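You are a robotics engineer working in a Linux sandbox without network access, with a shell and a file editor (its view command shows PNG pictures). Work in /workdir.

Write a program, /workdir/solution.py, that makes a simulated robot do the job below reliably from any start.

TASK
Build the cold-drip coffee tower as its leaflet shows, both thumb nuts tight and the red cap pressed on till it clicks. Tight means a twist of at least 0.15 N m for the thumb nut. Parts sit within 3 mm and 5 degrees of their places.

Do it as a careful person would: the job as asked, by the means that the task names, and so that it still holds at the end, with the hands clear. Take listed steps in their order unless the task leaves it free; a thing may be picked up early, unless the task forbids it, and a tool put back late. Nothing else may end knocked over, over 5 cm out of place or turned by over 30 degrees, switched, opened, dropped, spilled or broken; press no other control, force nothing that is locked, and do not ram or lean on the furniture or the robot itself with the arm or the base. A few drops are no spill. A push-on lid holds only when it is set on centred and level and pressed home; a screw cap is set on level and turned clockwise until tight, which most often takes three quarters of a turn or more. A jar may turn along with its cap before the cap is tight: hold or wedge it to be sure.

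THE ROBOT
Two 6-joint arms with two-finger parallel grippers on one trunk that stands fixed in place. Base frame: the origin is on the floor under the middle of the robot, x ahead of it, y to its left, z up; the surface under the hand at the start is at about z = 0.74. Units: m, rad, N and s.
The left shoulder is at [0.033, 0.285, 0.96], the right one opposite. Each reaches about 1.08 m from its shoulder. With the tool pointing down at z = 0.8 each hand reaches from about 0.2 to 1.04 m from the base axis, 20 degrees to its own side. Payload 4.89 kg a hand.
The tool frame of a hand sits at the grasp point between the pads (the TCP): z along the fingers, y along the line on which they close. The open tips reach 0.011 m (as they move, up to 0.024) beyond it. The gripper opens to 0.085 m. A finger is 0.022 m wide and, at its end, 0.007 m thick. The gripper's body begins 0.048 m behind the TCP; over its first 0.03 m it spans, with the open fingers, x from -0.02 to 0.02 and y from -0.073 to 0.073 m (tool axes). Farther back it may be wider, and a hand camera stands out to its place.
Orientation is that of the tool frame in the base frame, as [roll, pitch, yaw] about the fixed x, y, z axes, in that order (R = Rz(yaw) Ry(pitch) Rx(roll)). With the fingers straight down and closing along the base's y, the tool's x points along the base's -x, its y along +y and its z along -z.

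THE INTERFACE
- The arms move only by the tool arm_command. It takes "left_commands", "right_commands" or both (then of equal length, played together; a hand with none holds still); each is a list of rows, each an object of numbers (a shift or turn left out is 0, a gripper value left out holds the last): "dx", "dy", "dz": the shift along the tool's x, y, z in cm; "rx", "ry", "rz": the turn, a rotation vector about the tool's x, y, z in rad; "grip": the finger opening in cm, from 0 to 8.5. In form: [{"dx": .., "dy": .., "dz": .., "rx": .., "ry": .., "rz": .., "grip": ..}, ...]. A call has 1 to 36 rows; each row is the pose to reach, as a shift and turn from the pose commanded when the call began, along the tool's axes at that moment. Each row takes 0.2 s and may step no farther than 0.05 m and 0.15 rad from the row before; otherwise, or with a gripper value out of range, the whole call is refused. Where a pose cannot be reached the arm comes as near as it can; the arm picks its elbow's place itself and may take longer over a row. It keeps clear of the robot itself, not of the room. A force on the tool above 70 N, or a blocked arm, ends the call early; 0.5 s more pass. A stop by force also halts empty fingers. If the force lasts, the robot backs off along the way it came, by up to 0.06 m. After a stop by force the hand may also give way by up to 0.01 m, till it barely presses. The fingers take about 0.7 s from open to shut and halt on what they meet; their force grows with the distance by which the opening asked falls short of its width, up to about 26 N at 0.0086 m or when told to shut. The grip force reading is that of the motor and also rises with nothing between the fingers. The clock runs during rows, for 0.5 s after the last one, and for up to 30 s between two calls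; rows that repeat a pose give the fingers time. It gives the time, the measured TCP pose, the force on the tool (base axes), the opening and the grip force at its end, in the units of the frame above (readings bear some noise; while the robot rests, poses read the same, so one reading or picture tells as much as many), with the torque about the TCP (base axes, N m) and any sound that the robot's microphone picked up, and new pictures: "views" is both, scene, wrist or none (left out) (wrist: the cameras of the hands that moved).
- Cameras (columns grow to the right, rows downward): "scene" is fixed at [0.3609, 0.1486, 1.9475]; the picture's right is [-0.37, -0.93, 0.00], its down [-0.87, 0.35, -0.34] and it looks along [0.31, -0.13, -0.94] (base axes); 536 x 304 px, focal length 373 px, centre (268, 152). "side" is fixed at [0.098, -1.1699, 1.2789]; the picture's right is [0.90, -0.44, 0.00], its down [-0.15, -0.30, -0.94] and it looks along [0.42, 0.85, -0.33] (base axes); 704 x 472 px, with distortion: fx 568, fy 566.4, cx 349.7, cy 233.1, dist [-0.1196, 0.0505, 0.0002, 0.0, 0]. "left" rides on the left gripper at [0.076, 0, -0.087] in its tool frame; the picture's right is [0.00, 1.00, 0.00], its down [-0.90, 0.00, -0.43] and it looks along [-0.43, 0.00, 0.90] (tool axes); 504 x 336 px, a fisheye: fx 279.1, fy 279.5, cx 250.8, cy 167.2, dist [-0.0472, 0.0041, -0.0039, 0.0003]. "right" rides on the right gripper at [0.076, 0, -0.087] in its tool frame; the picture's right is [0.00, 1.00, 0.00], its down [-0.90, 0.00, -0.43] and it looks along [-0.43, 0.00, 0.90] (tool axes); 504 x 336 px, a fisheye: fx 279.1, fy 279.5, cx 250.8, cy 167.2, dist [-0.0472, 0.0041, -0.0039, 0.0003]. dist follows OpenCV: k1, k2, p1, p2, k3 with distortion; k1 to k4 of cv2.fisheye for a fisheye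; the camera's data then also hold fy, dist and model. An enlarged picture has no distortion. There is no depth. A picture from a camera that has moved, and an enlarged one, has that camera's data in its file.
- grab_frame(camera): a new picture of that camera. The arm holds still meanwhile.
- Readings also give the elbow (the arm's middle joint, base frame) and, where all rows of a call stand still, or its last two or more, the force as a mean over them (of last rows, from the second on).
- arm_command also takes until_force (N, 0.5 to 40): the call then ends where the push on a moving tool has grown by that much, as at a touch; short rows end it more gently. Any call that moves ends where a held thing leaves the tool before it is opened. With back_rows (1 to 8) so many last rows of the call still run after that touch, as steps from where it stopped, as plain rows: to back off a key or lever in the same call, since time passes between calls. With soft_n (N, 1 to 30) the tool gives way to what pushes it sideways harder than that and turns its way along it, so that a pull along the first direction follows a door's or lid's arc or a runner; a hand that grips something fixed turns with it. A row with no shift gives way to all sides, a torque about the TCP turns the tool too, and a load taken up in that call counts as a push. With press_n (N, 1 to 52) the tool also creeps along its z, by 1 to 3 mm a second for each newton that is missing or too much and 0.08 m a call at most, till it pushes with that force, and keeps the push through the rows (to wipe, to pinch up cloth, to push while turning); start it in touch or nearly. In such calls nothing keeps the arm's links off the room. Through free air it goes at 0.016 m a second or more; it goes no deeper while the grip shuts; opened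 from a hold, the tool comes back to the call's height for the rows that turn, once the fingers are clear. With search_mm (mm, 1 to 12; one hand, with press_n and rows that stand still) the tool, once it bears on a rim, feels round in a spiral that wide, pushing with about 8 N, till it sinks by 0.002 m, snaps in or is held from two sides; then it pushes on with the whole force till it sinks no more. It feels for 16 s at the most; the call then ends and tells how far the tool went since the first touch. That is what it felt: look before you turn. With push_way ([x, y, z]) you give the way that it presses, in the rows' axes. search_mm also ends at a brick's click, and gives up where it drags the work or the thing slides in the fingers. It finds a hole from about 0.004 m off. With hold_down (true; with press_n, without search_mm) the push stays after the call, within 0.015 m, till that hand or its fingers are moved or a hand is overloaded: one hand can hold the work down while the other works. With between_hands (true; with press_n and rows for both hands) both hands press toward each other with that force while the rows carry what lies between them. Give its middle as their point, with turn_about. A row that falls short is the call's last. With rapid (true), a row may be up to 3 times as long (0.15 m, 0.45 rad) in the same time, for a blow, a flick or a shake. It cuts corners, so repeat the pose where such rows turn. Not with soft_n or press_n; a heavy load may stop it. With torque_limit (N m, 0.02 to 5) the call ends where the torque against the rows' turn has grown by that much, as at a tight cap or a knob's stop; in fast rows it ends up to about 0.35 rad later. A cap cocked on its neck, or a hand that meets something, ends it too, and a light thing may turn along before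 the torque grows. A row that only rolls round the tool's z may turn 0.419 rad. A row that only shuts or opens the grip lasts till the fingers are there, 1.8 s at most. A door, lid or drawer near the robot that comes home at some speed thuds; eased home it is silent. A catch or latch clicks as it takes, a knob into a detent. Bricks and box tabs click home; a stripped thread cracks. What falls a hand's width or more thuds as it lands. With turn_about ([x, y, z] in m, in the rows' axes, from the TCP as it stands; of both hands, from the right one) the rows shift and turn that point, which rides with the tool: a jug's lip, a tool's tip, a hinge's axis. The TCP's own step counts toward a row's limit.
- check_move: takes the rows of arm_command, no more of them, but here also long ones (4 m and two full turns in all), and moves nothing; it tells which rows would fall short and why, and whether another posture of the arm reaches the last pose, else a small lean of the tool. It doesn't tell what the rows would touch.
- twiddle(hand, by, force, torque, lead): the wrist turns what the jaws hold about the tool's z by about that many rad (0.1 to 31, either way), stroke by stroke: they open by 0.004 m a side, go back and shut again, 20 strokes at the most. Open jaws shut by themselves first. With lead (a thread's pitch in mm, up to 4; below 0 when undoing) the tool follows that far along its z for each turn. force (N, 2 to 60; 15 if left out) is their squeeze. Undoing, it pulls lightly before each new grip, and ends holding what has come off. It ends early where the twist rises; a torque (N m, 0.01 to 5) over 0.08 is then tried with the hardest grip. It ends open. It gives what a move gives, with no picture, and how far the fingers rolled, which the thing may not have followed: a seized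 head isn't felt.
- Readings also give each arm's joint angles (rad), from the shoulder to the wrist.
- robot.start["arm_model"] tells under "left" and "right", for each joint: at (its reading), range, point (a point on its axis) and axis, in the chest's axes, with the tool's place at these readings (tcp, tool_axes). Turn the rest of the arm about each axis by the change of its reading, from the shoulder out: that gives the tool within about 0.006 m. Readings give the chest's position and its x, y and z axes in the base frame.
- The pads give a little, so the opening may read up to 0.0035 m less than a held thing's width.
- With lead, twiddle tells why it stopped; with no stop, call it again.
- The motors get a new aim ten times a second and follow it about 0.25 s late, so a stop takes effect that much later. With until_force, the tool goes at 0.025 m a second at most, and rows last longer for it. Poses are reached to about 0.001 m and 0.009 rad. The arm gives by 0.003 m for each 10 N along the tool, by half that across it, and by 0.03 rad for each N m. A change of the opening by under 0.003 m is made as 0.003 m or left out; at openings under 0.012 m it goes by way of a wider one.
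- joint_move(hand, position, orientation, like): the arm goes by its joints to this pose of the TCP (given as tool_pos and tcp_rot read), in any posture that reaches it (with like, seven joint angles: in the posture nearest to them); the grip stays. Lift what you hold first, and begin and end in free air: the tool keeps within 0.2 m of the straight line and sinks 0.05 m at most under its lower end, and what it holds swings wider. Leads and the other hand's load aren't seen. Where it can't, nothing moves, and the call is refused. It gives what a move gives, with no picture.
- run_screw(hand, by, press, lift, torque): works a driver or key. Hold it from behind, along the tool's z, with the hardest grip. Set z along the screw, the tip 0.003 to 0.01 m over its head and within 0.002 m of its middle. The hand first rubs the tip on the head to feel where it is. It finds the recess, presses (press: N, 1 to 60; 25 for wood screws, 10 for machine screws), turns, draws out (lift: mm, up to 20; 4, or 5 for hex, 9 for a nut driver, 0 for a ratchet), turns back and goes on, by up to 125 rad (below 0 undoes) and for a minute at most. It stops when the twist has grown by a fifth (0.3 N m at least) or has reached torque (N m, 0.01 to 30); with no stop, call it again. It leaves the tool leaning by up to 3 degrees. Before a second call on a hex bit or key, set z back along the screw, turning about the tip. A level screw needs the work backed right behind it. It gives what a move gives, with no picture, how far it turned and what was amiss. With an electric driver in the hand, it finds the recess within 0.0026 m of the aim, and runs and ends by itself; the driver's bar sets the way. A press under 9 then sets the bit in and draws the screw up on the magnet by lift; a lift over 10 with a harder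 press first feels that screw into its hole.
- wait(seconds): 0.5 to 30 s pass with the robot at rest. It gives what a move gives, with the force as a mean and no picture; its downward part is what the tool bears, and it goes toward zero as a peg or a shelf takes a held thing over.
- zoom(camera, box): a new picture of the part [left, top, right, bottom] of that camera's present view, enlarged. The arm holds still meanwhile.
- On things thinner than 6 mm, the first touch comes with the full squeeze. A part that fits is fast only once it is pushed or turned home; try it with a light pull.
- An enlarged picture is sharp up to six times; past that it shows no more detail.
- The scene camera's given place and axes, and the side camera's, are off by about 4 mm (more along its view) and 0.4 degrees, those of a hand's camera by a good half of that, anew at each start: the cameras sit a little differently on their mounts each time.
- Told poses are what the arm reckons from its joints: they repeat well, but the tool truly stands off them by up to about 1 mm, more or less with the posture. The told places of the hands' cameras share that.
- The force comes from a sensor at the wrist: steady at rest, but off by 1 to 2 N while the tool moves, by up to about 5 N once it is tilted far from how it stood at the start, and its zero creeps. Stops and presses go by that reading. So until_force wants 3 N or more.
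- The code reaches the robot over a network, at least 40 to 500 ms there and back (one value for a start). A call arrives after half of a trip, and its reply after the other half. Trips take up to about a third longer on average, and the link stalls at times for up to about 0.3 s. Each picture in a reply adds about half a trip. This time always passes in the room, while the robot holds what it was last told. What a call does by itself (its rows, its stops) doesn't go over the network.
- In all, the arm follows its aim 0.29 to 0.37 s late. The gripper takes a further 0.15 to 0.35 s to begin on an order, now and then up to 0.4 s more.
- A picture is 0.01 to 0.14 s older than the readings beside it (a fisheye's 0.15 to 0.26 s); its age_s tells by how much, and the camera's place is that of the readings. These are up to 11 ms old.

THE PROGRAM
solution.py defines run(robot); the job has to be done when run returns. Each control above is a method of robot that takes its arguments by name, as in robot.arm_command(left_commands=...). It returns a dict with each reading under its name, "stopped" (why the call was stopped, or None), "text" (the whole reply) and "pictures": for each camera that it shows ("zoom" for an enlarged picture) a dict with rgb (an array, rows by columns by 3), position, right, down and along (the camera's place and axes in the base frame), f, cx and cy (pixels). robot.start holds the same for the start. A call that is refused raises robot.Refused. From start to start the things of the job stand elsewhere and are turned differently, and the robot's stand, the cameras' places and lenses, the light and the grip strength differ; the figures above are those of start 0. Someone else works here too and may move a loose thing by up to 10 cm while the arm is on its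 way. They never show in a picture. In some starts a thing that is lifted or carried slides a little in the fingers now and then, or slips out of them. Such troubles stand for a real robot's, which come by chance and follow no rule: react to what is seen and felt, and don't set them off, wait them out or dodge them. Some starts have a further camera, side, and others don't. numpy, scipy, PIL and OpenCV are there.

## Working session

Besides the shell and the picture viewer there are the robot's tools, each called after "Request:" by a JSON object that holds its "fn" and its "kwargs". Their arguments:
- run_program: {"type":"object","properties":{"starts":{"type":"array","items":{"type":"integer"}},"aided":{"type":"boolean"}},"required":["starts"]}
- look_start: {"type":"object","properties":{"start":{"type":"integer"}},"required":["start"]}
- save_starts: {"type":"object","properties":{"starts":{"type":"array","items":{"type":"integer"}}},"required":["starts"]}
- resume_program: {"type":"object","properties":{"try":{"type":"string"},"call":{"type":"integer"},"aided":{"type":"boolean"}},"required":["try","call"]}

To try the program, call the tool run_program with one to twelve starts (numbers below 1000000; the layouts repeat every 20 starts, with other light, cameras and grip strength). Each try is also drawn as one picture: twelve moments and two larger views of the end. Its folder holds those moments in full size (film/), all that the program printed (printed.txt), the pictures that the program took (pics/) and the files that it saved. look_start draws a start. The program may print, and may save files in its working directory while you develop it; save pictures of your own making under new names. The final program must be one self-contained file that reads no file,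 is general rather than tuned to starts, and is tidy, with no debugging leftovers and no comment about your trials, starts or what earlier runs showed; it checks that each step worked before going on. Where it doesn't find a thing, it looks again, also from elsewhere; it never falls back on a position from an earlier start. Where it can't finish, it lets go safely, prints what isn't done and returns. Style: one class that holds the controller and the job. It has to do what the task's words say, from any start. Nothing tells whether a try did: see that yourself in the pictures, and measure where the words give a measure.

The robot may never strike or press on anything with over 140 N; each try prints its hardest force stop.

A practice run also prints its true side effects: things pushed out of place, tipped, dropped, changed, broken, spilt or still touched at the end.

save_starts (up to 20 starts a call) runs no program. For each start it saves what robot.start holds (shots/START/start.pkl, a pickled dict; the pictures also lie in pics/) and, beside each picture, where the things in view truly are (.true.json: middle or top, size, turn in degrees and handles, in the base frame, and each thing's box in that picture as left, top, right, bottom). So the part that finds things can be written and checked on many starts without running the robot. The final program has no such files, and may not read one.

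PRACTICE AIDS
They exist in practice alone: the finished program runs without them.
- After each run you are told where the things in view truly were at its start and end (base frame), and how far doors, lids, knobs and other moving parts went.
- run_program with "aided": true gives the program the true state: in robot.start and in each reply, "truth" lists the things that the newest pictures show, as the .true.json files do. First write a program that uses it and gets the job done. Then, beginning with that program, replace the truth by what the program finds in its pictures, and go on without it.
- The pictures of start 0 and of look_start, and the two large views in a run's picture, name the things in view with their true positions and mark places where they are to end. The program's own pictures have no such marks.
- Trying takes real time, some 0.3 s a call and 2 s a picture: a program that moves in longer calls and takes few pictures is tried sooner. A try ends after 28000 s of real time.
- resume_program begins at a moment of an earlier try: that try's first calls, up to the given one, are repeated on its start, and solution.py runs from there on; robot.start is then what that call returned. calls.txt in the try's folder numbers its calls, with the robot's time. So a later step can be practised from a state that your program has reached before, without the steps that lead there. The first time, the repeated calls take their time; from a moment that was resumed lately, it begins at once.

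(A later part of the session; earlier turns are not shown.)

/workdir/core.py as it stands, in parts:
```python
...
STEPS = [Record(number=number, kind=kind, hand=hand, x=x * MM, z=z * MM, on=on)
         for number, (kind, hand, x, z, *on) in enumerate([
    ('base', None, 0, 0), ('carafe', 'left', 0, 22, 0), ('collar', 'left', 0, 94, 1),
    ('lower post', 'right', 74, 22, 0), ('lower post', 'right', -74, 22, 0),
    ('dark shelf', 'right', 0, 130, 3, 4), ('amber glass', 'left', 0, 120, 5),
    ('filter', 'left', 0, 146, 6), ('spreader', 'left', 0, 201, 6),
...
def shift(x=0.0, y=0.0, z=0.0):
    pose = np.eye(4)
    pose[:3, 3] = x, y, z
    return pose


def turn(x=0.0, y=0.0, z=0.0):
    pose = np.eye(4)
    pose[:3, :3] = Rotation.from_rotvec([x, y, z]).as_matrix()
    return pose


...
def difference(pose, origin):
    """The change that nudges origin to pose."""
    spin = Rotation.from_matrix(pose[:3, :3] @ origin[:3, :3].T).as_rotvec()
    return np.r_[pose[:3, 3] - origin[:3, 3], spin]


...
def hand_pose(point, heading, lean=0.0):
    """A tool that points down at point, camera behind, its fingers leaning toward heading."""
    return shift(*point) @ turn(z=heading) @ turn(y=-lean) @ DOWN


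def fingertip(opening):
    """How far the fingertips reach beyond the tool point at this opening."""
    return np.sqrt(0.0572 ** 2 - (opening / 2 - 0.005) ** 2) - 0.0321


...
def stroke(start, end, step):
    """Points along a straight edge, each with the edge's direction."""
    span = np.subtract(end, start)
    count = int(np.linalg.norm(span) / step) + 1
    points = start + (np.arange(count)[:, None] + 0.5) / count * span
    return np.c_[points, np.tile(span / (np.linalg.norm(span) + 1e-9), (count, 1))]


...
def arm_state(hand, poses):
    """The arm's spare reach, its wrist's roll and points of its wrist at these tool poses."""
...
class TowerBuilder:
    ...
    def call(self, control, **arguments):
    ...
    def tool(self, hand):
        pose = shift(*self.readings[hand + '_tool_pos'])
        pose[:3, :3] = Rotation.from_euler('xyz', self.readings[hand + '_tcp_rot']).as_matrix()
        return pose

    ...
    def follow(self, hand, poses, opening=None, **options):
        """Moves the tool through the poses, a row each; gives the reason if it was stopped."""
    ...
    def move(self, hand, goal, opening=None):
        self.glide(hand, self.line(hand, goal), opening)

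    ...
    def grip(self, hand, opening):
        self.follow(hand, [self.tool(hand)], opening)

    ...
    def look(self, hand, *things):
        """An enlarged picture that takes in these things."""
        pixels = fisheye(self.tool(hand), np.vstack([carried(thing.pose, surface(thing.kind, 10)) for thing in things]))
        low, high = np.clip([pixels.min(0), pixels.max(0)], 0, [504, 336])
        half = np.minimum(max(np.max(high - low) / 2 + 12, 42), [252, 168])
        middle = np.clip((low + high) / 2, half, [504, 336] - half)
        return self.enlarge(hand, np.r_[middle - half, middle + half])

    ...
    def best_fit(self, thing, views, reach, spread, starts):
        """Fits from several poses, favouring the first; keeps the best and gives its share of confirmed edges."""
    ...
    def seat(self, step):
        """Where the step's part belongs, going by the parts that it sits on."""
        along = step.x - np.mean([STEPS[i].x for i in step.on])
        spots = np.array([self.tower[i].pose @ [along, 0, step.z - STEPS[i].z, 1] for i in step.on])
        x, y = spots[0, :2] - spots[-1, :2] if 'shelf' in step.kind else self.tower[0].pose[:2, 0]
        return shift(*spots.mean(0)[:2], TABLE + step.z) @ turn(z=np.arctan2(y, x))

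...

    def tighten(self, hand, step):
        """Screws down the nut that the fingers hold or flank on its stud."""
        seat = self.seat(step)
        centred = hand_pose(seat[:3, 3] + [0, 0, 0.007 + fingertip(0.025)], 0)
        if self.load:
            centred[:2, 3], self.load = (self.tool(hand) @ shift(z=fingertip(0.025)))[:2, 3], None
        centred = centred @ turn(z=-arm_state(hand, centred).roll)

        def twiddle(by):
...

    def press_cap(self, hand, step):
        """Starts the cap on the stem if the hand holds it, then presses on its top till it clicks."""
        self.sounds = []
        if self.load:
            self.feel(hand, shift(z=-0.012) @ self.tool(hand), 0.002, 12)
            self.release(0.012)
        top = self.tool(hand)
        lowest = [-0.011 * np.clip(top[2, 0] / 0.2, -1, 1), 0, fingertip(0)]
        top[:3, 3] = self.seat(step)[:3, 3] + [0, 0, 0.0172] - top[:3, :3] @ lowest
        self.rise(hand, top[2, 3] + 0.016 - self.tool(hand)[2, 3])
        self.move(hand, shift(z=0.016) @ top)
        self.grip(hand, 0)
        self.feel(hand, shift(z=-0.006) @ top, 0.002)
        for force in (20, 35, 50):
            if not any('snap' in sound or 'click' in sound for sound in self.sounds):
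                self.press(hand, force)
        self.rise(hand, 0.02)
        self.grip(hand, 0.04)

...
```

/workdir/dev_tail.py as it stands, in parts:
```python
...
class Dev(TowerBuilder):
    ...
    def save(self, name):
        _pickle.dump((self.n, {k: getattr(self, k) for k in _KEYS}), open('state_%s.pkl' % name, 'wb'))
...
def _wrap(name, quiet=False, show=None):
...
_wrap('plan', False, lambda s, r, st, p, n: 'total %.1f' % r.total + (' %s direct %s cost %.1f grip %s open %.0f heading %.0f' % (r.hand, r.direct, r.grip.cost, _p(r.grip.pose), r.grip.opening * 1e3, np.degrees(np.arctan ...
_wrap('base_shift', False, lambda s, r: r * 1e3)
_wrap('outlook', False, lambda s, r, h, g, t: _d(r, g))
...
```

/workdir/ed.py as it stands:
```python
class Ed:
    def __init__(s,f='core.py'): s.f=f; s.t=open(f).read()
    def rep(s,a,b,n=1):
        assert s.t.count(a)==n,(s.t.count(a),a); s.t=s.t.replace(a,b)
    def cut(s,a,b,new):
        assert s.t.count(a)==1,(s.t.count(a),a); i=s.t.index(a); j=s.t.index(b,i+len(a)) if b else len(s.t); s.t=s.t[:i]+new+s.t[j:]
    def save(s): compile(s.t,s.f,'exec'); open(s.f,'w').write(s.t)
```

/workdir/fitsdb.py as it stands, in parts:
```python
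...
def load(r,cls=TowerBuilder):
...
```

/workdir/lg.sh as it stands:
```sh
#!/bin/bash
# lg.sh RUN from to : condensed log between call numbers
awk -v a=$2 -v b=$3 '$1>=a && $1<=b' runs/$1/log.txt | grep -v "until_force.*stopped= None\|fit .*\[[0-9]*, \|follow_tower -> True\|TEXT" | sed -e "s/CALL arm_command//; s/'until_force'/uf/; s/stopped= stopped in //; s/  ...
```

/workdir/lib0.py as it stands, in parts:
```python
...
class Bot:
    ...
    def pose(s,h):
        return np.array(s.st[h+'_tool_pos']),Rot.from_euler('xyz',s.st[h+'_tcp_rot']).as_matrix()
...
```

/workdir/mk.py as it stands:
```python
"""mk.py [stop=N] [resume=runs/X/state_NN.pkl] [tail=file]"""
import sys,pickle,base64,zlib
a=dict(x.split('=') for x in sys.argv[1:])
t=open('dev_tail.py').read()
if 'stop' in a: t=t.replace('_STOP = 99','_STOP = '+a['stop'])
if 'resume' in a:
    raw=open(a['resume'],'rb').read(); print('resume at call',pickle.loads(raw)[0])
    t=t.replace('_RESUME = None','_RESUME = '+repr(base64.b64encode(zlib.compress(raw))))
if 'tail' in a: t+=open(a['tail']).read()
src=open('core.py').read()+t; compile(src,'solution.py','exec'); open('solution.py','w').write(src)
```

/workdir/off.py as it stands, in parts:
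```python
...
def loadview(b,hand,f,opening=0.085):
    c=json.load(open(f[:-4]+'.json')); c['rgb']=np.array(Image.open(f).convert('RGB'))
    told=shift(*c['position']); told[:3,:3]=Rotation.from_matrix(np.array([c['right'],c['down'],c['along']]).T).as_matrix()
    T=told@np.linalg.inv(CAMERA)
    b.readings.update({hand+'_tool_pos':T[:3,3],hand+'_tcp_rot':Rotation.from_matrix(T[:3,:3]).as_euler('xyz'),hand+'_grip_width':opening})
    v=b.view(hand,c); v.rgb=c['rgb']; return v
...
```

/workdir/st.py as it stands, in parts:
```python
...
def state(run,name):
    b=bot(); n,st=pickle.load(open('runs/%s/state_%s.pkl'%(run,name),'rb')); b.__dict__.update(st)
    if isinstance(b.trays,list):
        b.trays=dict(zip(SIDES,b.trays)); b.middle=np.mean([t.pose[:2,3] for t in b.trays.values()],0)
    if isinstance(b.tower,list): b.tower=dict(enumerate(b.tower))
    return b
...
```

View /workdir/pics/a.png

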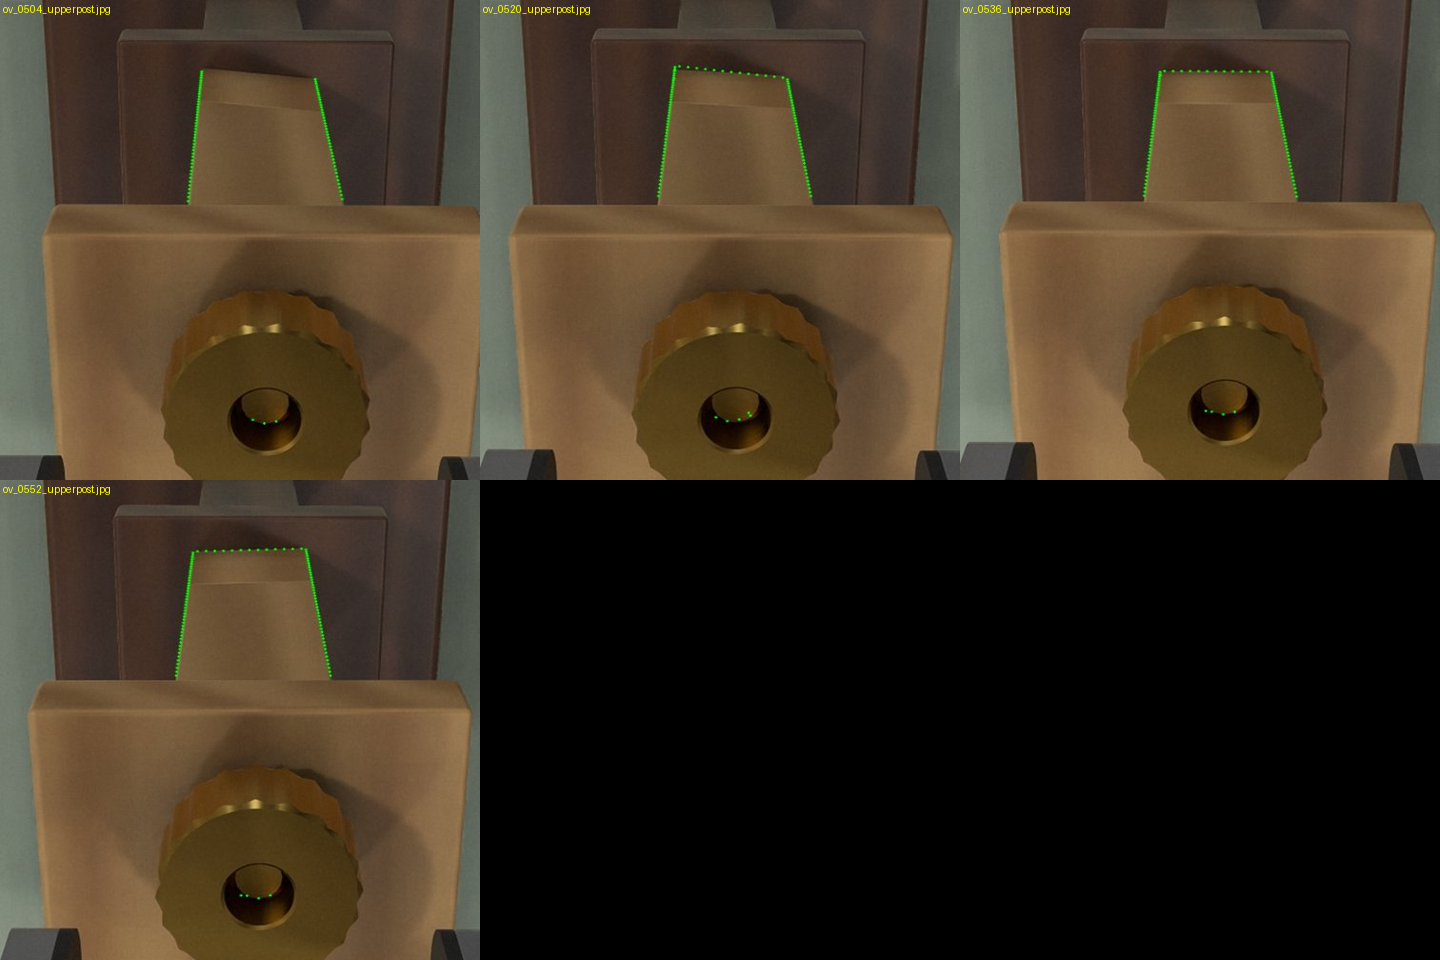

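```bash
cd /workdir && cat st.py zm.py && cat > t38.py <<'E'
from st import *
from zm import zooms
run='028_start64'; F=pickle.load(open('runs/%s/fits.pkl'%run,'rb'))
import glob
fs=sorted(glob.glob('runs/%s/pics/*_zoom.png'%run))
b=state(run,'end'); step=STEPS[13]; post=b.tower[step.on[0]]
start=[f for f in F if f['n']==489][0]['pose']
ns=sorted({f['n'] for f in F}); print(len(ns),len(fs))
for n,f in zip(ns,fs):
    if n not in (504,520,536,552,566,582,598): continue
    v=loadview(b,'right',f); seat=b.seat(step); out=[]
    for dz in (-.001,0,.001):
        foot=shift(*start[:2,3],b.tower[5].pose[2,3]+.0125+dz)@turn(z=np.arctan2(seat[1,0],seat[0,0]))
        post.pose=foot
        q=b.best_fit(post,[v],.003,(.0002,.005),[foot@turn(z=a) for a in (-.04,-.1,0.02)])
        x, y = post.pose[:2, 0] @ seat[:2, :2]; out.append('%.1f q%.2f'%(np.degrees(np.arctan2(y,x)),q))
    print(n,out)
E
OMP_NUM_THREADS=1 python t38.py
```

```text
from off import *
import pickle
def state(run,name):
    b=bot(); n,st=pickle.load(open('runs/%s/state_%s.pkl'%(run,name),'rb')); b.__dict__.update(st)
    if isinstance(b.trays,list):
        b.trays=dict(zip(SIDES,b.trays)); b.middle=np.mean([t.pose[:2,3] for t in b.trays.values()],0)
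    if isinstance(b.tower,list): b.tower=dict(enumerate(b.tower))
    return b
def P(a): return '(%.1f %.1f %.1f t%.1f)' % (*(a[:3, 3] * 1e3), np.degrees(np.arccos(np.clip(a[2, 2], -1, 1))))
import glob
def zooms(run):
    ns=[int(l.split()[0]) for l in open('runs/%s/calls.txt'%run) if l.split() and l.split()[-1] in('zoom','grab_frame') and l.split()[0].isdigit()]
    fs=[f for n,f in sorted((int(f.split('/')[-1].split('_')[0]),f) for f in glob.glob('runs/%s/pics/*.png'%run)) if n]
    return dict(zip(ns[len(ns)-len(fs):] if len(fs)<len(ns) else ns,fs))
14 15
504 ['-2.3 q0.71', '-2.3 q0.75', '-5.7 q0.46']
520 ['-4.3 q0.96', '-5.5 q0.95', '-5.8 q0.95']
536 ['-1.8 q1.00', '-2.3 q0.98', '-3.1 q0.94']
552 ['0.7 q0.97', '0.3 q0.96', '0.4 q0.91']
566 ['2.1 q0.97', '2.2 q0.98', '1.9 q0.96']
582 ['0.7 q0.94', '0.2 q0.92', '-0.3 q0.94']
598 ['0.1 q0.98', '-0.5 q0.98', '-0.2 q0.91']
```

```bash
cd /workdir && ls runs/028_start64/pics/*zoom.png | tr '\n' ' '; sed -i 's/for n,f in zip(ns,fs):/for n,f in zip(ns,fs[1:]):/' t38.py && OMP_NUM_THREADS=1 python t38.py
```

```text
runs/028_start64/pics/528_zoom.png runs/028_start64/pics/533_zoom.png runs/028_start64/pics/536_zoom.png runs/028_start64/pics/539_zoom.png runs/028_start64/pics/541_zoom.png runs/028_start64/pics/544_zoom.png runs/028_start64/pics/547_zoom.png runs/028_start64/pics/561_zoom.png runs/028_start64/pics/577_zoom.png runs/028_start64/pics/593_zoom.png runs/028_start64/pics/609_zoom.png runs/028_start64/pics/623_zoom.png runs/028_start64/pics/639_zoom.png runs/028_start64/pics/655_zoom.png runs/028_start64/pics/660_zoom.png 14 15
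504 ['-4.3 q0.96', '-5.5 q0.95', '-5.8 q0.95']
520 ['-1.8 q1.00', '-2.3 q0.98', '-3.1 q0.94']
536 ['0.7 q0.97', '0.3 q0.96', '0.4 q0.91']
552 ['2.1 q0.97', '2.2 q0.98', '1.9 q0.96']
566 ['0.7 q0.94', '0.2 q0.92', '-0.3 q0.94']
582 ['0.1 q0.98', '-0.5 q0.98', '-0.2 q0.91']
598 ['-0.4 q0.95', '-0.5 q0.93', '-0.8 q0.93']
```

```bash
cd /workdir && python - <<'E'
from ed import Ed
e=Ed('core.py')
e.cut('''    def tighten(self, hand, step):''','''    def press_cap(self, hand, step):''','''    def twist(self, hand, step):
        """How far the post under the nut between the open fingers stands turned, as its foot shows it."""
        post, foot = self.tower[step.on[0]], shift(z=0.0012) @ self.seat(STEPS[step.on[0]])
        self.move(hand, self.seat(step) @ hand_pose([0, 0, 0.035], np.pi * (step.x > 0)))
        before, starts = post.pose, [foot @ turn(z=angle) for angle in (-0.04, -0.1, 0.02)]
        self.best_fit(post, [self.look(hand, post)], 0.003, (0.0002, 0.005), starts)
        angle, post.pose = difference(post.pose, foot)[5], before
        return angle

    def clamp(self, hand, step, centred):
        """Turns the nut in long strokes till it clamps the shelf.

        The thread's drag twists the post in its socket and the nut would clamp it so. Drawing
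        the shelf round the same way meanwhile lets both spring back square.
        """
        aside = shift(*self.seat(step)[:3, 1] * -np.sign(step.x) * 0.0075) @ centred
        for _ in range(4):
            self.move(hand, centred @ turn(z=-2.6))
            self.grip(hand, 0)
            self.move(hand, aside @ turn(z=-2.6))
            stopped = self.follow(hand, [aside @ turn(z=roll) for roll in np.arange(-2.5, 2.6, 0.1)], torque_limit=0.2)
            self.move(hand, shift(*centred[:3, 3] - aside[:3, 3]) @ self.tool(hand))
            self.grip(hand, 0.038)
            if stopped:
                break
        self.move(hand, centred)

    def tighten(self, hand, step):
        """Screws down the nut that the fingers hold or flank on its stud, leaving the post square."""
        centred = hand_pose(self.seat(step)[:3, 3] + [0, 0, 0.007 + fingertip(0.025)], 0)
        if self.load:
            centred[:2, 3], self.load = (self.tool(hand) @ shift(z=fingertip(0.025)))[:2, 3], None
        centred = centred @ turn(z=-arm_state(hand, centred).roll)

        def twiddle(by):
            stopped = self.call('twiddle', hand=hand, by=by, lead=1.25, torque=0.25)['stopped']
            self.move(hand, centred, 0.038)
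            return 'torque' in str(stopped) or 'too hard' in str(stopped)

        tight = any(twiddle(14.0) for _ in range(2))
        for _ in range(4):
            if tight:
                if self.twist(hand, step) > -0.05:
                    return
                # Shut fingers undo the nut a little as they wind back for the next stroke.
                self.move(hand, centred)
                self.grip(hand, 0)
            self.clamp(hand, step, centred)
            tight = any(twiddle(6.0) for _ in range(4))
            if not tight:
                raise RuntimeError('the nut does not get tight')

''')
e.save()
d=Ed('dev_tail.py')
d.rep("_wrap('base_shift',","_wrap('twist', False, lambda s, r, h, st: ('%.1f' % np.degrees(r), [((t['yaw'] - next((u['yaw'] for u in s.truth if 'base' in u['name']), np.nan) + 45) % 90 - 45) for t in s.truth if t['name'] == 'upper post' and np.linalg.norm(t['centre'][:2] - s.seat(st)[:2, 3]) < .05]))\n_wrap('base_shift',")
d.save()
E
cp core.py core_v9.py; python mk.py
```

```text
(no output)
```

Request:
{"fn": "run_program", "kwargs": {"starts": [69,70,71,72,73,74,75,76], "aided": true}}

```text
start 69: the program ran to its end; ended at 1395 s after 593 calls; force stops 0; side effects: none; picture: runs/029_start69/film.png
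truly, at the start (base frame, m): drip tower base middle [0.705, 0.148, 0.763], turned -75.0 degrees; small carafe middle [0.8, 0.537, 0.784], turned -91.0 degrees; drip collar middle [0.61, 0.395, 0.753], turned -90.0 degrees; lower post middle [0.84, -0.08, 0.815], turned -90.0 degrees; upper post middle [0.84, -0.2, 0.805], turned -90.0 degrees; lower post middle [0.84, -0.14, 0.815], turned -90.0 degrees; upper post middle [0.84, -0.26, 0.805], turned -90.0 degrees; dark shelf middle [0.758, -0.208, 0.759], turned -91.0 degrees; pale shelf middle [0.668, -0.201, 0.758], turned -93.0 degrees; amber grounds glass middle [0.828, 0.435, 0.788], turned -90.0 degrees; stone filter middle [0.725, 0.537, 0.773], turned -90.0 degrees; drip spreader middle [0.61, 0.561, 0.754], turned 28.0 degrees; blue water glass middle [0.73, 0.447, 0.795], turned -90.0 degrees; drip valve middle [0.775, 0.37, 0.809], turned -90.0 degrees; tank lid middle [0.635, 0.465, 0.753], turned -90.0 degrees; thumb nut middle [0.578, -0.074, 0.752], turned -41.0 degrees
truly, at the end (base frame, m): drip tower base middle [0.643, 0.1, 0.763], turned -78.0 degrees; small carafe middle [0.643, 0.1, 0.802], turned -120.0 degrees; drip collar middle [0.642, 0.1, 0.843], turned -143.0 degrees; lower post middle [0.658, 0.028, 0.833], turned -80.0 degrees; upper post middle [0.627, 0.172, 0.943], turned 102.0 degrees; lower post middle [0.627, 0.172, 0.833], turned -168.0 degrees; upper post middle [0.658, 0.028, 0.943], turned -80.0 degrees; dark shelf middle [0.642, 0.101, 0.876], turned 102.0 degrees; pale shelf middle [0.642, 0.1, 0.988], turned -77.0 degrees; amber grounds glass middle [0.643, 0.101, 0.904], turned -123.0 degrees; stone filter middle [0.642, 0.101, 0.915], turned -138.0 degrees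; drip spreader middle [0.642, 0.101, 0.951], turned -20.0 degrees; blue water glass middle [0.642, 0.1, 1.023], turned -123.0 degrees; drip valve middle [0.641, 0.1, 1.035], turned -78.0 degrees; tank lid middle [0.641, 0.101, 1.076], turned -122.0 degrees; thumb nut middle [0.627, 0.172, 1.002], turned -116.0 degrees
steps 18 real 2061 MB 337 [carafe:slipped out of the finger@83]

start 70: the program ran to its end; ended at 1265 s after 569 calls; force stops 0; side effects: none; picture: runs/029_start70/film.png
truly, at the start (base frame, m): drip tower base middle [0.699, 0.023, 0.763], turned -101.0 degrees; small carafe middle [0.875, 0.437, 0.784], turned -90.0 degrees; drip collar middle [0.66, 0.295, 0.753], turned -90.0 degrees; lower post middle [0.89, -0.18, 0.815], turned -90.0 degrees; upper post middle [0.89, -0.3, 0.805], turned -90.0 degrees; lower post middle [0.89, -0.24, 0.815], turned -90.0 degrees; upper post middle [0.89, -0.36, 0.805], turned -90.0 degrees; dark shelf middle [0.81, -0.265, 0.758], turned -90.0 degrees; pale shelf middle [0.718, -0.265, 0.758], turned -90.0 degrees; amber grounds glass middle [0.878, 0.335, 0.788], turned -90.0 degrees; stone filter middle [0.684, 0.524, 0.769], turned -150.0 degrees; drip spreader middle [0.787, 0.522, 0.753], turned -57.0 degrees; blue water glass middle [0.794, 0.394, 0.795], turned 1.0 degrees; drip valve middle [0.825, 0.27, 0.809], turned -90.0 degrees; tank lid middle [0.682, 0.427, 0.753], turned -6.0 degrees; thumb nut middle [0.648, -0.185, 0.752], turned -90.0 degrees
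truly, at the end (base frame, m): drip tower base middle [0.699, 0.023, 0.763], turned -101.0 degrees; small carafe middle [0.699, 0.023, 0.802], turned -129.0 degrees; drip collar middle [0.699, 0.023, 0.843], turned -113.0 degrees; lower post middle [0.685, -0.049, 0.833], turned -102.0 degrees; upper post middle [0.685, -0.048, 0.943], turned -102.0 degrees; lower post middle [0.714, 0.096, 0.833], turned 168.0 degrees; upper post middle [0.713, 0.096, 0.943], turned -103.0 degrees; dark shelf middle [0.699, 0.023, 0.876], turned -101.0 degrees; pale shelf middle [0.7, 0.024, 0.988], turned -101.0 degrees; amber grounds glass middle [0.7, 0.023, 0.904], turned -116.0 degrees; stone filter middle [0.7, 0.023, 0.915], turned 169.0 degrees; drip spreader middle [0.7, 0.023, 0.951], turned -130.0 degrees; blue water glass middle [0.7, 0.023, 1.023], turned 6.0 degrees; drip valve middle [0.7, 0.023, 1.035], turned -26.0 degrees; tank lid middle [0.701, 0.022, 1.076], turned 13.0 degrees; thumb nut middle [0.685, -0.048, 1.002], turned -114.0 degrees
steps 18 real 1929 MB 336 [spreader: something is in the wa@226] [blue glass:is not where it was s@443]

start 71: the program ran to its end; ended at 1505 s after 681 calls; force stops 1, the hardest at 70 N; side effects: none; picture: runs/029_start71/film.png
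truly, at the start (base frame, m): drip tower base middle [0.675, -0.002, 0.763], turned -67.0 degrees; small carafe middle [0.838, 0.377, 0.784], turned 83.0 degrees; drip collar middle [0.641, 0.473, 0.749], turned 23.0 degrees; lower post middle [0.84, -0.23, 0.815], turned -90.0 degrees; upper post middle [0.84, -0.35, 0.805], turned -90.0 degrees; lower post middle [0.84, -0.29, 0.815], turned -90.0 degrees; upper post middle [0.84, -0.41, 0.805], turned -90.0 degrees; dark shelf middle [0.762, -0.386, 0.758], turned -79.0 degrees; pale shelf middle [0.665, -0.359, 0.759], turned 88.0 degrees; amber grounds glass middle [0.828, 0.285, 0.788], turned -90.0 degrees; stone filter middle [0.734, 0.42, 0.773], turned 28.0 degrees; drip spreader middle [0.625, 0.387, 0.754], turned -90.0 degrees; blue water glass middle [0.73, 0.297, 0.795], turned -90.0 degrees; drip valve middle [0.775, 0.22, 0.809], turned -90.0 degrees; tank lid middle [0.635, 0.315, 0.753], turned -90.0 degrees; thumb nut middle [0.598, -0.235, 0.752], turned -90.0 degrees
truly, at the end (base frame, m): drip tower base middle [0.675, -0.002, 0.763], turned -67.0 degrees; small carafe middle [0.674, -0.002, 0.802], turned 60.0 degrees; drip collar middle [0.674, -0.002, 0.843], turned -15.0 degrees; lower post middle [0.646, 0.066, 0.833], turned -158.0 degrees; upper post middle [0.704, -0.07, 0.943], turned -68.0 degrees; lower post middle [0.704, -0.071, 0.833], turned -68.0 degrees; upper post middle [0.646, 0.066, 0.943], turned 21.0 degrees; dark shelf middle [0.675, -0.002, 0.876], turned -67.0 degrees; pale shelf middle [0.675, -0.001, 0.988], turned -67.0 degrees; amber grounds glass middle [0.675, -0.002, 0.904], turned -113.0 degrees; stone filter middle [0.676, -0.001, 0.915], turned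 -10.0 degrees; drip spreader middle [0.675, -0.001, 0.951], turned -169.0 degrees; blue water glass middle [0.676, -0.001, 1.023], turned -97.0 degrees; drip valve middle [0.675, -0.001, 1.035], turned 7.0 degrees; tank lid middle [0.675, 0.0, 1.076], turned -53.0 degrees; thumb nut middle [0.646, 0.066, 1.002], turned -67.0 degrees
steps 18 real 2100 MB 335 [base: the base was not seen clea@47] [dark shelf:slipped out of the fi@210] [dark shelf:slipped out of the fi@247] [nut: the fingers did not close o@445]

start 72: the program ran to its end; ended at 1241 s after 561 calls; force stops 0; side effects: none; picture: runs/029_start72/film.png
truly, at the start (base frame, m): drip tower base middle [0.807, 0.123, 0.763], turned -85.0 degrees; small carafe middle [0.888, 0.547, 0.784], turned -94.0 degrees; drip collar middle [0.664, 0.419, 0.753], turned -94.0 degrees; lower post middle [0.89, -0.08, 0.815], turned -90.0 degrees; upper post middle [0.89, -0.2, 0.805], turned -90.0 degrees; lower post middle [0.89, -0.14, 0.815], turned -90.0 degrees; upper post middle [0.89, -0.26, 0.805], turned -90.0 degrees; dark shelf middle [0.81, -0.165, 0.758], turned -90.0 degrees; pale shelf middle [0.718, -0.165, 0.758], turned -90.0 degrees; amber grounds glass middle [0.885, 0.445, 0.788], turned -94.0 degrees; stone filter middle [0.804, 0.584, 0.773], turned 62.0 degrees; drip spreader middle [0.672, 0.578, 0.754], turned 52.0 degrees; blue water glass middle [0.788, 0.463, 0.795], turned -94.0 degrees; drip valve middle [0.828, 0.383, 0.809], turned -94.0 degrees; tank lid middle [0.694, 0.487, 0.753], turned -94.0 degrees; thumb nut middle [0.648, -0.054, 0.752], turned -165.0 degrees
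truly, at the end (base frame, m): drip tower base middle [0.665, 0.097, 0.763], turned -89.0 degrees; small carafe middle [0.666, 0.096, 0.802], turned -121.0 degrees; drip collar middle [0.665, 0.096, 0.843], turned -137.0 degrees; lower post middle [0.667, 0.023, 0.833], turned 91.0 degrees; upper post middle [0.667, 0.023, 0.943], turned -89.0 degrees; lower post middle [0.664, 0.171, 0.833], turned -89.0 degrees; upper post middle [0.664, 0.171, 0.943], turned -89.0 degrees; dark shelf middle [0.666, 0.097, 0.876], turned -89.0 degrees; pale shelf middle [0.665, 0.098, 0.988], turned -89.0 degrees; amber grounds glass middle [0.666, 0.096, 0.904], turned -123.0 degrees; stone filter middle [0.666, 0.095, 0.915], turned 18.0 degrees; drip spreader middle [0.665, 0.095, 0.951], turned 8.0 degrees; blue water glass middle [0.665, 0.097, 1.023], turned -122.0 degrees; drip valve middle [0.666, 0.097, 1.035], turned -47.0 degrees; tank lid middle [0.666, 0.096, 1.076], turned -123.0 degrees; thumb nut middle [0.667, 0.023, 1.002], turned -70.0 degrees
steps 18 real 1892 MB 602

start 73: the program ran to its end; ended at 1473 s after 608 calls; force stops 0; side effects: none; picture: runs/029_start73/film.png
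truly, at the start (base frame, m): drip tower base middle [0.572, 0.112, 0.763], turned -54.0 degrees; small carafe middle [0.76, 0.522, 0.784], turned -126.0 degrees; drip collar middle [0.532, 0.369, 0.753], turned -91.0 degrees; lower post middle [0.74, -0.13, 0.815], turned -90.0 degrees; upper post middle [0.74, -0.25, 0.805], turned -90.0 degrees; lower post middle [0.74, -0.19, 0.815], turned -90.0 degrees; upper post middle [0.74, -0.31, 0.805], turned -90.0 degrees; dark shelf middle [0.66, -0.215, 0.758], turned -90.0 degrees; pale shelf middle [0.568, -0.215, 0.758], turned -90.0 degrees; amber grounds glass middle [0.751, 0.406, 0.788], turned -91.0 degrees; stone filter middle [0.663, 0.539, 0.773], turned 93.0 degrees; drip spreader middle [0.55, 0.511, 0.754], turned -91.0 degrees; blue water glass middle [0.653, 0.419, 0.795], turned -91.0 degrees; drip valve middle [0.697, 0.341, 0.809], turned -91.0 degrees; tank lid middle [0.559, 0.439, 0.753], turned -91.0 degrees; thumb nut middle [0.497, -0.099, 0.752], turned -55.0 degrees
truly, at the end (base frame, m): drip tower base middle [0.572, 0.112, 0.763], turned -54.0 degrees; small carafe middle [0.571, 0.112, 0.802], turned -166.0 degrees; drip collar middle [0.571, 0.112, 0.843], turned -148.0 degrees; lower post middle [0.528, 0.172, 0.833], turned -145.0 degrees; upper post middle [0.529, 0.172, 0.943], turned -145.0 degrees; lower post middle [0.615, 0.052, 0.833], turned -55.0 degrees; upper post middle [0.615, 0.052, 0.943], turned -55.0 degrees; dark shelf middle [0.572, 0.112, 0.876], turned -55.0 degrees; pale shelf middle [0.571, 0.112, 0.988], turned -55.0 degrees; amber grounds glass middle [0.572, 0.112, 0.904], turned -129.0 degrees; stone filter middle [0.573, 0.112, 0.915], turned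 40.0 degrees; drip spreader middle [0.572, 0.112, 0.951], turned -171.0 degrees; blue water glass middle [0.571, 0.111, 1.023], turned -128.0 degrees; drip valve middle [0.57, 0.111, 1.035], turned -118.0 degrees; tank lid middle [0.57, 0.11, 1.076], turned -130.0 degrees; thumb nut middle [0.615, 0.052, 1.002], turned -45.0 degrees
steps 18 real 2157 MB 336 [dark shelf:slipped out of the fi@162] [dark shelf:slipped out of the fi@198]

start 74: the program ran to its end; ended at 1378 s after 567 calls; force stops 0; side effects: none; picture: runs/029_start74/film.png
truly, at the start (base frame, m): drip tower base middle [0.695, -0.01, 0.763], turned -69.0 degrees; small carafe middle [0.887, 0.389, 0.784], turned -91.0 degrees; drip collar middle [0.69, 0.279, 0.753], turned 126.0 degrees; lower post middle [0.89, -0.23, 0.815], turned -90.0 degrees; upper post middle [0.89, -0.35, 0.805], turned -90.0 degrees; lower post middle [0.89, -0.29, 0.815], turned -90.0 degrees; upper post middle [0.89, -0.41, 0.805], turned -90.0 degrees; dark shelf middle [0.81, -0.315, 0.758], turned -90.0 degrees; pale shelf middle [0.726, -0.343, 0.758], turned -94.0 degrees; amber grounds glass middle [0.878, 0.285, 0.788], turned -90.0 degrees; stone filter middle [0.775, 0.387, 0.773], turned -90.0 degrees; drip spreader middle [0.696, 0.472, 0.753], turned 33.0 degrees; blue water glass middle [0.78, 0.297, 0.795], turned -90.0 degrees; drip valve middle [0.825, 0.22, 0.809], turned -90.0 degrees; tank lid middle [0.699, 0.371, 0.753], turned 95.0 degrees; thumb nut middle [0.633, -0.211, 0.752], turned -40.0 degrees
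truly, at the end (base frame, m): drip tower base middle [0.695, -0.01, 0.763], turned -69.0 degrees; small carafe middle [0.695, -0.009, 0.802], turned -115.0 degrees; drip collar middle [0.694, -0.009, 0.843], turned -110.0 degrees; lower post middle [0.722, -0.079, 0.833], turned -71.0 degrees; upper post middle [0.722, -0.079, 0.943], turned -71.0 degrees; lower post middle [0.668, 0.058, 0.833], turned -160.0 degrees; upper post middle [0.667, 0.058, 0.943], turned 20.0 degrees; dark shelf middle [0.695, -0.011, 0.876], turned -69.0 degrees; pale shelf middle [0.695, -0.009, 0.988], turned 112.0 degrees; amber grounds glass middle [0.695, -0.011, 0.904], turned -114.0 degrees; stone filter middle [0.695, -0.011, 0.915], turned -129.0 degrees; drip spreader middle [0.695, -0.01, 0.951], turned -7.0 degrees; blue water glass middle [0.694, -0.01, 1.023], turned -54.0 degrees; drip valve middle [0.694, -0.01, 1.035], turned -24.0 degrees; tank lid middle [0.694, -0.01, 1.076], turned -34.0 degrees; thumb nut middle [0.722, -0.079, 1.002], turned -36.0 degrees
steps 18 real 2022 MB 343 [collar:is not where it was seen@90]

start 75: the program ran to its end; ended at 1954 s after 757 calls; force stops 0; side effects: none; picture: runs/029_start75/film.png
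truly, at the start (base frame, m): drip tower base middle [0.839, 0.024, 0.763], turned -54.0 degrees; small carafe middle [0.94, 0.47, 0.784], turned 95.0 degrees; drip collar middle [0.731, 0.304, 0.753], turned -90.0 degrees; lower post middle [0.94, -0.18, 0.815], turned -90.0 degrees; upper post middle [0.94, -0.3, 0.805], turned -90.0 degrees; lower post middle [0.94, -0.24, 0.815], turned -90.0 degrees; upper post middle [0.94, -0.36, 0.805], turned -90.0 degrees; dark shelf middle [0.86, -0.265, 0.758], turned -90.0 degrees; pale shelf middle [0.726, -0.414, 0.757], turned 73.0 degrees; amber grounds glass middle [0.949, 0.345, 0.788], turned -90.0 degrees; stone filter middle [0.822, 0.432, 0.773], turned 4.0 degrees; drip spreader middle [0.705, 0.467, 0.755], turned -145.0 degrees; blue water glass middle [0.851, 0.357, 0.795], turned -90.0 degrees; drip valve middle [0.896, 0.28, 0.809], turned -90.0 degrees; tank lid middle [0.756, 0.374, 0.753], turned -90.0 degrees; thumb nut middle [0.68, -0.156, 0.752], turned 44.0 degrees
truly, at the end (base frame, m): drip tower base middle [0.769, 0.002, 0.763], turned -55.0 degrees; small carafe middle [0.768, 0.002, 0.802], turned 56.0 degrees; drip collar middle [0.767, 0.002, 0.843], turned -148.0 degrees; lower post middle [0.811, -0.058, 0.833], turned -56.0 degrees; upper post middle [0.811, -0.058, 0.943], turned 34.0 degrees; lower post middle [0.726, 0.063, 0.833], turned -54.0 degrees; upper post middle [0.726, 0.062, 0.943], turned 127.0 degrees; dark shelf middle [0.769, 0.002, 0.876], turned 125.0 degrees; pale shelf middle [0.768, 0.003, 0.988], turned 126.0 degrees; amber grounds glass middle [0.768, 0.002, 0.904], turned 95.0 degrees; stone filter middle [0.768, 0.002, 0.915], turned 84.0 degrees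; drip spreader middle [0.767, 0.001, 0.951], turned -127.0 degrees; blue water glass middle [0.769, 0.003, 1.023], turned -39.0 degrees; drip valve middle [0.768, 0.002, 1.035], turned -69.0 degrees; tank lid middle [0.768, 0.002, 1.076], turned 36.0 degrees; thumb nut middle [0.811, -0.058, 1.002], turned 55.0 degrees
steps 18 real 2683 MB 541 [upper post:slipped out of the fi@294] [nut:slipped out of the fingers@442] [nut:slipped out of the fingers@479] [nut:slipped out of the fingers@559]

start 76: the program ran to its end; ended at 1216 s after 535 calls; force stops 0; side effects: none; picture: runs/029_start76/film.png
truly, at the start (base frame, m): drip tower base middle [0.69, 0.021, 0.763], turned -101.0 degrees; small carafe middle [0.906, 0.452, 0.784], turned -94.0 degrees; drip collar middle [0.683, 0.324, 0.753], turned -94.0 degrees; lower post middle [0.89, -0.18, 0.815], turned -90.0 degrees; upper post middle [0.89, -0.3, 0.805], turned -90.0 degrees; lower post middle [0.89, -0.24, 0.815], turned -90.0 degrees; upper post middle [0.89, -0.36, 0.805], turned -90.0 degrees; dark shelf middle [0.798, -0.434, 0.746], turned -179.0 degrees; pale shelf middle [0.718, -0.265, 0.758], turned -90.0 degrees; amber grounds glass middle [0.903, 0.35, 0.788], turned -94.0 degrees; stone filter middle [0.807, 0.459, 0.773], turned -94.0 degrees; drip spreader middle [0.731, 0.484, 0.754], turned -70.0 degrees; blue water glass middle [0.806, 0.368, 0.795], turned -94.0 degrees; drip valve middle [0.846, 0.289, 0.809], turned -94.0 degrees; tank lid middle [0.712, 0.392, 0.753], turned -94.0 degrees; thumb nut middle [0.816, -0.183, 0.752], turned 157.0 degrees
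truly, at the end (base frame, m): drip tower base middle [0.69, 0.021, 0.763], turned -101.0 degrees; small carafe middle [0.689, 0.02, 0.802], turned -134.0 degrees; drip collar middle [0.689, 0.02, 0.843], turned -150.0 degrees; lower post middle [0.675, -0.052, 0.833], turned -103.0 degrees; upper post middle [0.676, -0.051, 0.943], turned -102.0 degrees; lower post middle [0.704, 0.093, 0.833], turned 168.0 degrees; upper post middle [0.704, 0.093, 0.943], turned 168.0 degrees; dark shelf middle [0.69, 0.021, 0.876], turned -102.0 degrees; pale shelf middle [0.69, 0.02, 0.988], turned -101.0 degrees; amber grounds glass middle [0.69, 0.02, 0.904], turned -121.0 degrees; stone filter middle [0.69, 0.02, 0.915], turned -135.0 degrees; drip spreader middle [0.69, 0.021, 0.951], turned -112.0 degrees; blue water glass middle [0.691, 0.019, 1.023], turned -91.0 degrees; drip valve middle [0.691, 0.018, 1.035], turned -60.0 degrees; tank lid middle [0.691, 0.019, 1.076], turned -74.0 degrees; thumb nut middle [0.676, -0.051, 1.002], turned 142.0 degrees
steps 18 real 1842 MB 337
```

```bash
cd /workdir; ./lg.sh 029_start71 1 115 220; grep -h "twist" runs/029_*/log.txt | grep -v "CALL\|TEXT" | awk '{$1="";$2="";printf "%s;", $0}'
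```

```text
 47 70 solve_mount -> ('right', np.float64(1.17), '[-3.7 4.7 -6.0|0.9 0.5 0.3]', '(673.8 -1.8 740.0 t0.0)') 
 47 70 TROUBLE the base was not seen clearly ['take_stock', 'calibrate']
 47 70 === STEP 0 base 1
 93 142 solve_mount -> ('right', np.float64(0.2), '[-0.6 0.6 -8.2|0.1 -0.0 0.0]', '(674.9 -1.9 740.0 t0.0)') 
 108 174 solve_mount -> ('left', np.float64(0.2), '[-4.2 1.0 0.3|0.0 -0.1 0.0]', '(675.4 -2.7 740.0 t0.0)') 
 108 174 find_tray -> ('(720.5 314.2 740.0 t0.0)', 0) 
 108 174 find_tray -> ('(716.9 -314.3 740.0 t0.0)', 0) 
 108 174 find -> ('pale shelf', ('0.43', '(664.3 -358.0 753.7 t0.0)')) 
 108 174 find -> ('dark shelf', ('0.42', '(762.1 -385.3 752.1 t0.1)')) 
 108 174 find -> ('blue glass', ('0.66', '(730.5 296.4 744.3 t0.1)')) 
 108 174 find -> ('amber glass', ('0.70', '(828.4 284.2 743.9 t0.1)')) 
 108 174 find -> ('lid', ('0.56', '(635.2 314.5 745.2 t1.6)')) 
 108 174 find -> ('collar', ('0.68', '(641.4 472.0 740.9 t0.0)')) 
 108 174 find -> ('spreader', ('0.64', '(625.3 386.7 744.4 t0.0)')) 
 108 174 find -> ('lower post', ('0.49', '(839.6 -229.7 744.7 t0.1)')) 
 108 174 find -> ('upper post', ('0.58', '(839.8 -349.7 744.2 t0.1)')) 
 108 174 find -> ('cap', ('0.43', '(572.3 -385.6 744.4 t2.2)')) 
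 108 174 find -> ('valve', ('0.50', '(775.2 219.6 745.1 t0.1)')) 
 108 174 find -> ('nut', ('0.38', '(579.5 -296.7 745.5 t0.0)')) 
 108 174 find -> ('filter', ('0.62', '(734.4 419.2 745.3 t0.1)')) 
 108 174 find -> ('carafe', ('0.42', '(839.0 376.5 743.3 t0.1)')) 
 108 174 find -> ('upper post', ('0.54', '(840.0 -409.5 744.0 t0.0)')) 
 108 174 find -> ('lower post', ('0.49', '(839.8 -289.7 744.4 t0.1)')) 
 108 174 find -> ('nut', ('0.36', '(596.8 -233.7 744.7 t0.0)')) 
 108 174 === STEP 1 carafe 0
 108 174 base_shift -> [0. 0. 0.] 
 108 174 plan -> total 0.0 left direct True cost 0.0 grip (0.0 0.0 88.4 t180.0) open 62 heading -0 
 110 190 fit carafe [110] q0.93 [0.1 -0.1 0.1|-0.0 -0.0 -0.0] (839.1 376.4 743.3 t0.1) err [ 1. -0.6 -0.7]
 110 190 fit carafe [110] q0.93 [0.0 0.0 0.0|0.0 -0.0 -0.0] (839.1 376.4 743.3 t0.1) err [ 1. -0.6 -0.7]
 113 194 fit carafe [113] q0.93 [0.1 0.1 0.2|-0.0 -0.0 -0.1] (839.2 376.5 743.5 t0.1) err [ 1.1 -0.5 -0.5]
  twist -> ('0.4', [0.0]);  twist -> ('-1.9', [-2.0]);  twist -> ('-2.7', [-3.0]);  twist -> ('-0.8', [-1.0]);  twist -> ('-1.9', [-2.0]);  twist -> ('-1.4', [-1.0]);  twist -> ('-0.3', [0.0]);  twist -> ('-0.0', [0.0]);  twist -> ('-0.9', [-1.0]);  twist -> ('-3.0', [-3.0]);  twist -> ('-0.5', [-1.0]);  twist -> ('-1.0', [-1.0]);  twist -> ('-2.5', [-2.0]);  twist -> ('-8.9', [-1.0]);  twist -> ('1.0', [1.0]);  twist -> ('-1.3', [-1.0]);  twist -> ('-1.1', [-1.0]);  twist -> ('-1.0', [-1.0]);
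```

```bash
cd /workdir && grep -n "stopped= [^N]" runs/029_start71/log.txt | grep -v "TOUCH\|torque" | cut -c1-330; grep -l "twist -> ('-8.9" runs/029_*/log.txt; grep -B3 "twist -> ('-8.9" runs/029_*/log.txt | cut -c1-200; ./lg.sh 029_start71 425 475 200
```

```text
135: 210   354   CALL arm_command {} stopped= stopped in row 5 (right hand): the held thing left the tool (755.4 -352.5 881.4 t136.3) F [ 1.  -1.4 -0.8] T [0.19, 0.13, -0.17] w 34.7 
165: 247   434   CALL arm_command {} stopped= stopped in row 5 (right hand): the held thing left the tool (756.5 -351.4 881.2 t136.4) F [ 2.1 -1.7 -0.6] T [0.23, 0.23, -0.26] w 20.7 
350: 444   786   CALL arm_command {} stopped= stopped in row 1 (right hand): the force on the tool passed its limit at 70 N (the readings are from after the stop) (578.9 -297.4 783.1 t178.6) F [2.  0.2 0.3] T [-0.09, 0.25, 0.0] w 0.0 
runs/029_start75/log.txt
runs/029_start75/log.txt- 411   965  CALL twiddle {'hand': 'right', 'by': 6.0, 'lead': 1.25, 'torque': 0.25} stopped= the twist at the wrist rose to the torque asked for (726.6 62.0 1026.8 t179.9) F [
runs/029_start75/log.txt- 411   965  TEXT fingers rolled: 0.401 / strokes: 2 / stopped: the twist at the wrist rose to the torque asked for
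runs/029_start75/log.txt- 414   971   fit upper post [414] q0.95 [-2.1 0.5 0.0|0.0 -0.1 -6.6] (725.3 63.2 883.2 t0.1) err [-0.9  0.2  1.7]
runs/029_start75/log.txt: 414   971  twist -> ('-8.9', [-1.0]) 
 425 755 fit upper post [425] q0.95 [0.2 0.2 0.1|-0.0 0.0 -0.2] (645.7 66.9 882.1 t0.1) err [-0.2 1. 0.6]
 426 755 fit upper post [426] q0.98 [-0.3 0.5 -0.5|0.3 0.1 -0.0] (703.3 -69.3 881.6 t0.2) err [-0.6 1.5 -0.9]
 429 758 fit pale shelf [429] q0.90 [0.2 1.4 0.3|0.0 0.0 -0.1] (675.1 -0.2 1025.9 t0.2) err [ 0.1 0.8 -0.1]
 429 758 inspect -> (True, '(-1.8 -0.7 21.2 t179.8)', ([0.2, 0.1])) 
 432 765 {uf: 4.5} row 13 (right hand): TOUCH (674.6 -3.3 1003.2 t179.7) F [1.8 0.3 0.2] w 58.0 
 432 765 place -> [-0.2 -0.2 -0.0|-0.0 0.2 0.2] 
 433 767 grip -> 63.3 asked 63.0 force 0.0 
 435 768 fit pale shelf [435] q0.95 [-0.2 -0.1 -0.2|-0.0 -0.0 0.0] (674.3 -1.6 981.8 t0.2) err [ 0.3 0.4 -0.2]
 435 768 verify -> [-0.4 -0.3 -0.2|-0.0 0.1 0.2] 
 435 768 === STEP 12 nut 0
 435 768 plan -> total 1.2 right direct True cost 1.0 grip (0.0 0.0 34.1 t180.0) open 39 heading 0 
 435 768 plan -> total 1.2 right direct True cost 1.0 grip (0.0 0.0 34.1 t180.0) open 39 heading -0 
 437 773 fit nut [437] q0.78 [-1.6 -0.8 0.2|-0.0 0.0 0.0] (578.4 -297.3 744.7 t0.0) err [-19.6 -62.3 0.8]
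 437 773 fit nut [437] q0.78 [-0.0 -0.0 0.0|-0.0 0.0 0.0] (578.4 -297.3 744.7 t0.0) err [-19.6 -62.3 0.8]
 440 781 fit nut [440] q0.78 [0.7 0.1 0.2|-0.0 0.0 0.0] (579.1 -297.3 744.9 t0.1) err [-18.9 -62.3 1. ]
 443 784 fit nut [443] q0.78 [1.5 -0.3 -1.8|-0.6 -1.0 0.1] (579.1 -297.4 744.8 t0.4) err [-18.8 -62.4 0.9]
 444 786 {} row 1 (right hand): the force on the tool passed its limit at 70 N (the readings are from after the stop) (578.9 -297.4 783.1 t178.6) F [2. 0.2 0.3] w 0.0 
 444 786 grip -> 0.0 asked 0.0 force 22.8 
 445 788 grip -> 38.9 asked 39.0 force 0.1 
 445 788 TROUBLE the fingers did not close on it ['fetch', 'pick']
 445 788 === STEP 12 nut 1
 461 805 find_tray -> ('(720.0 -314.3 740.1 t0.0)', 0) 
 461 805 fit valve [461] q0.87 [0.1 0.0 -0.1|-0.0 0.0 -0.0] (774.9 220.3 744.7 t0.0) err [-0.1 0.4 0.7]
 461 805 TRUTH [([0.598, -0.235, 0.752], 0)]
 461 805 finds -> ('nut', ['0.71 (579.6 -290.9 743.1 t1.6)', '0.06 (656.0 -269.6 759.3 t106.7)', '0.05 (653.0 -367.3 760.9 t117.8)']) 
 468 828 agreement -> nut 0.80 (579.4 -291.5 744.2 t1.5) like 0.89 
 468 828 agreement -> nut 0.80 (579.4 -291.5 744.2 t1.5) like 0.89 
 468 828 recognise -> (True, [464, 466, 468], '(579.4 -291.5 744.2 t1.5)') 
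 468 828 TRUTH [([0.598, -0.235, 0.752], 0)]
 468 828 examine -> ('(579.6 -290.9 743.1 t1.6)', '(579.4 -291.5 744.2 t1.5)') 
 468 828 plan -> total 1.2 right direct True cost 1.0 grip (0.0 0.0 34.1 t180.0) open 39 heading -0 
 468 828 plan -> total 1.3 right direct True cost 1.0 grip (0.0 0.0 34.1 t180.0) open 39 heading -30 
 470 835 fit nut [470] q0.76 [-0.3 -0.5 0.6|-0.0 0.0 0.0] (597.5 -234.4 744.6 t0.0) err [-0.5 0.6 0.7]
 470 835 fit nut [470] q0.77 [-0.0 -0.0 0.1|-0.0 0.0 0.0] (597.4 -234.4 744.7 t0.0) err [-0.6 0.6 0.8]
 473 842 fit nut [473] q0.75 [-0.4 0.0 0.2|-0.0 0.0 0.0] (597.0 -234.4 744.9 t0.0) err [-1. 0.6 1. ]
```

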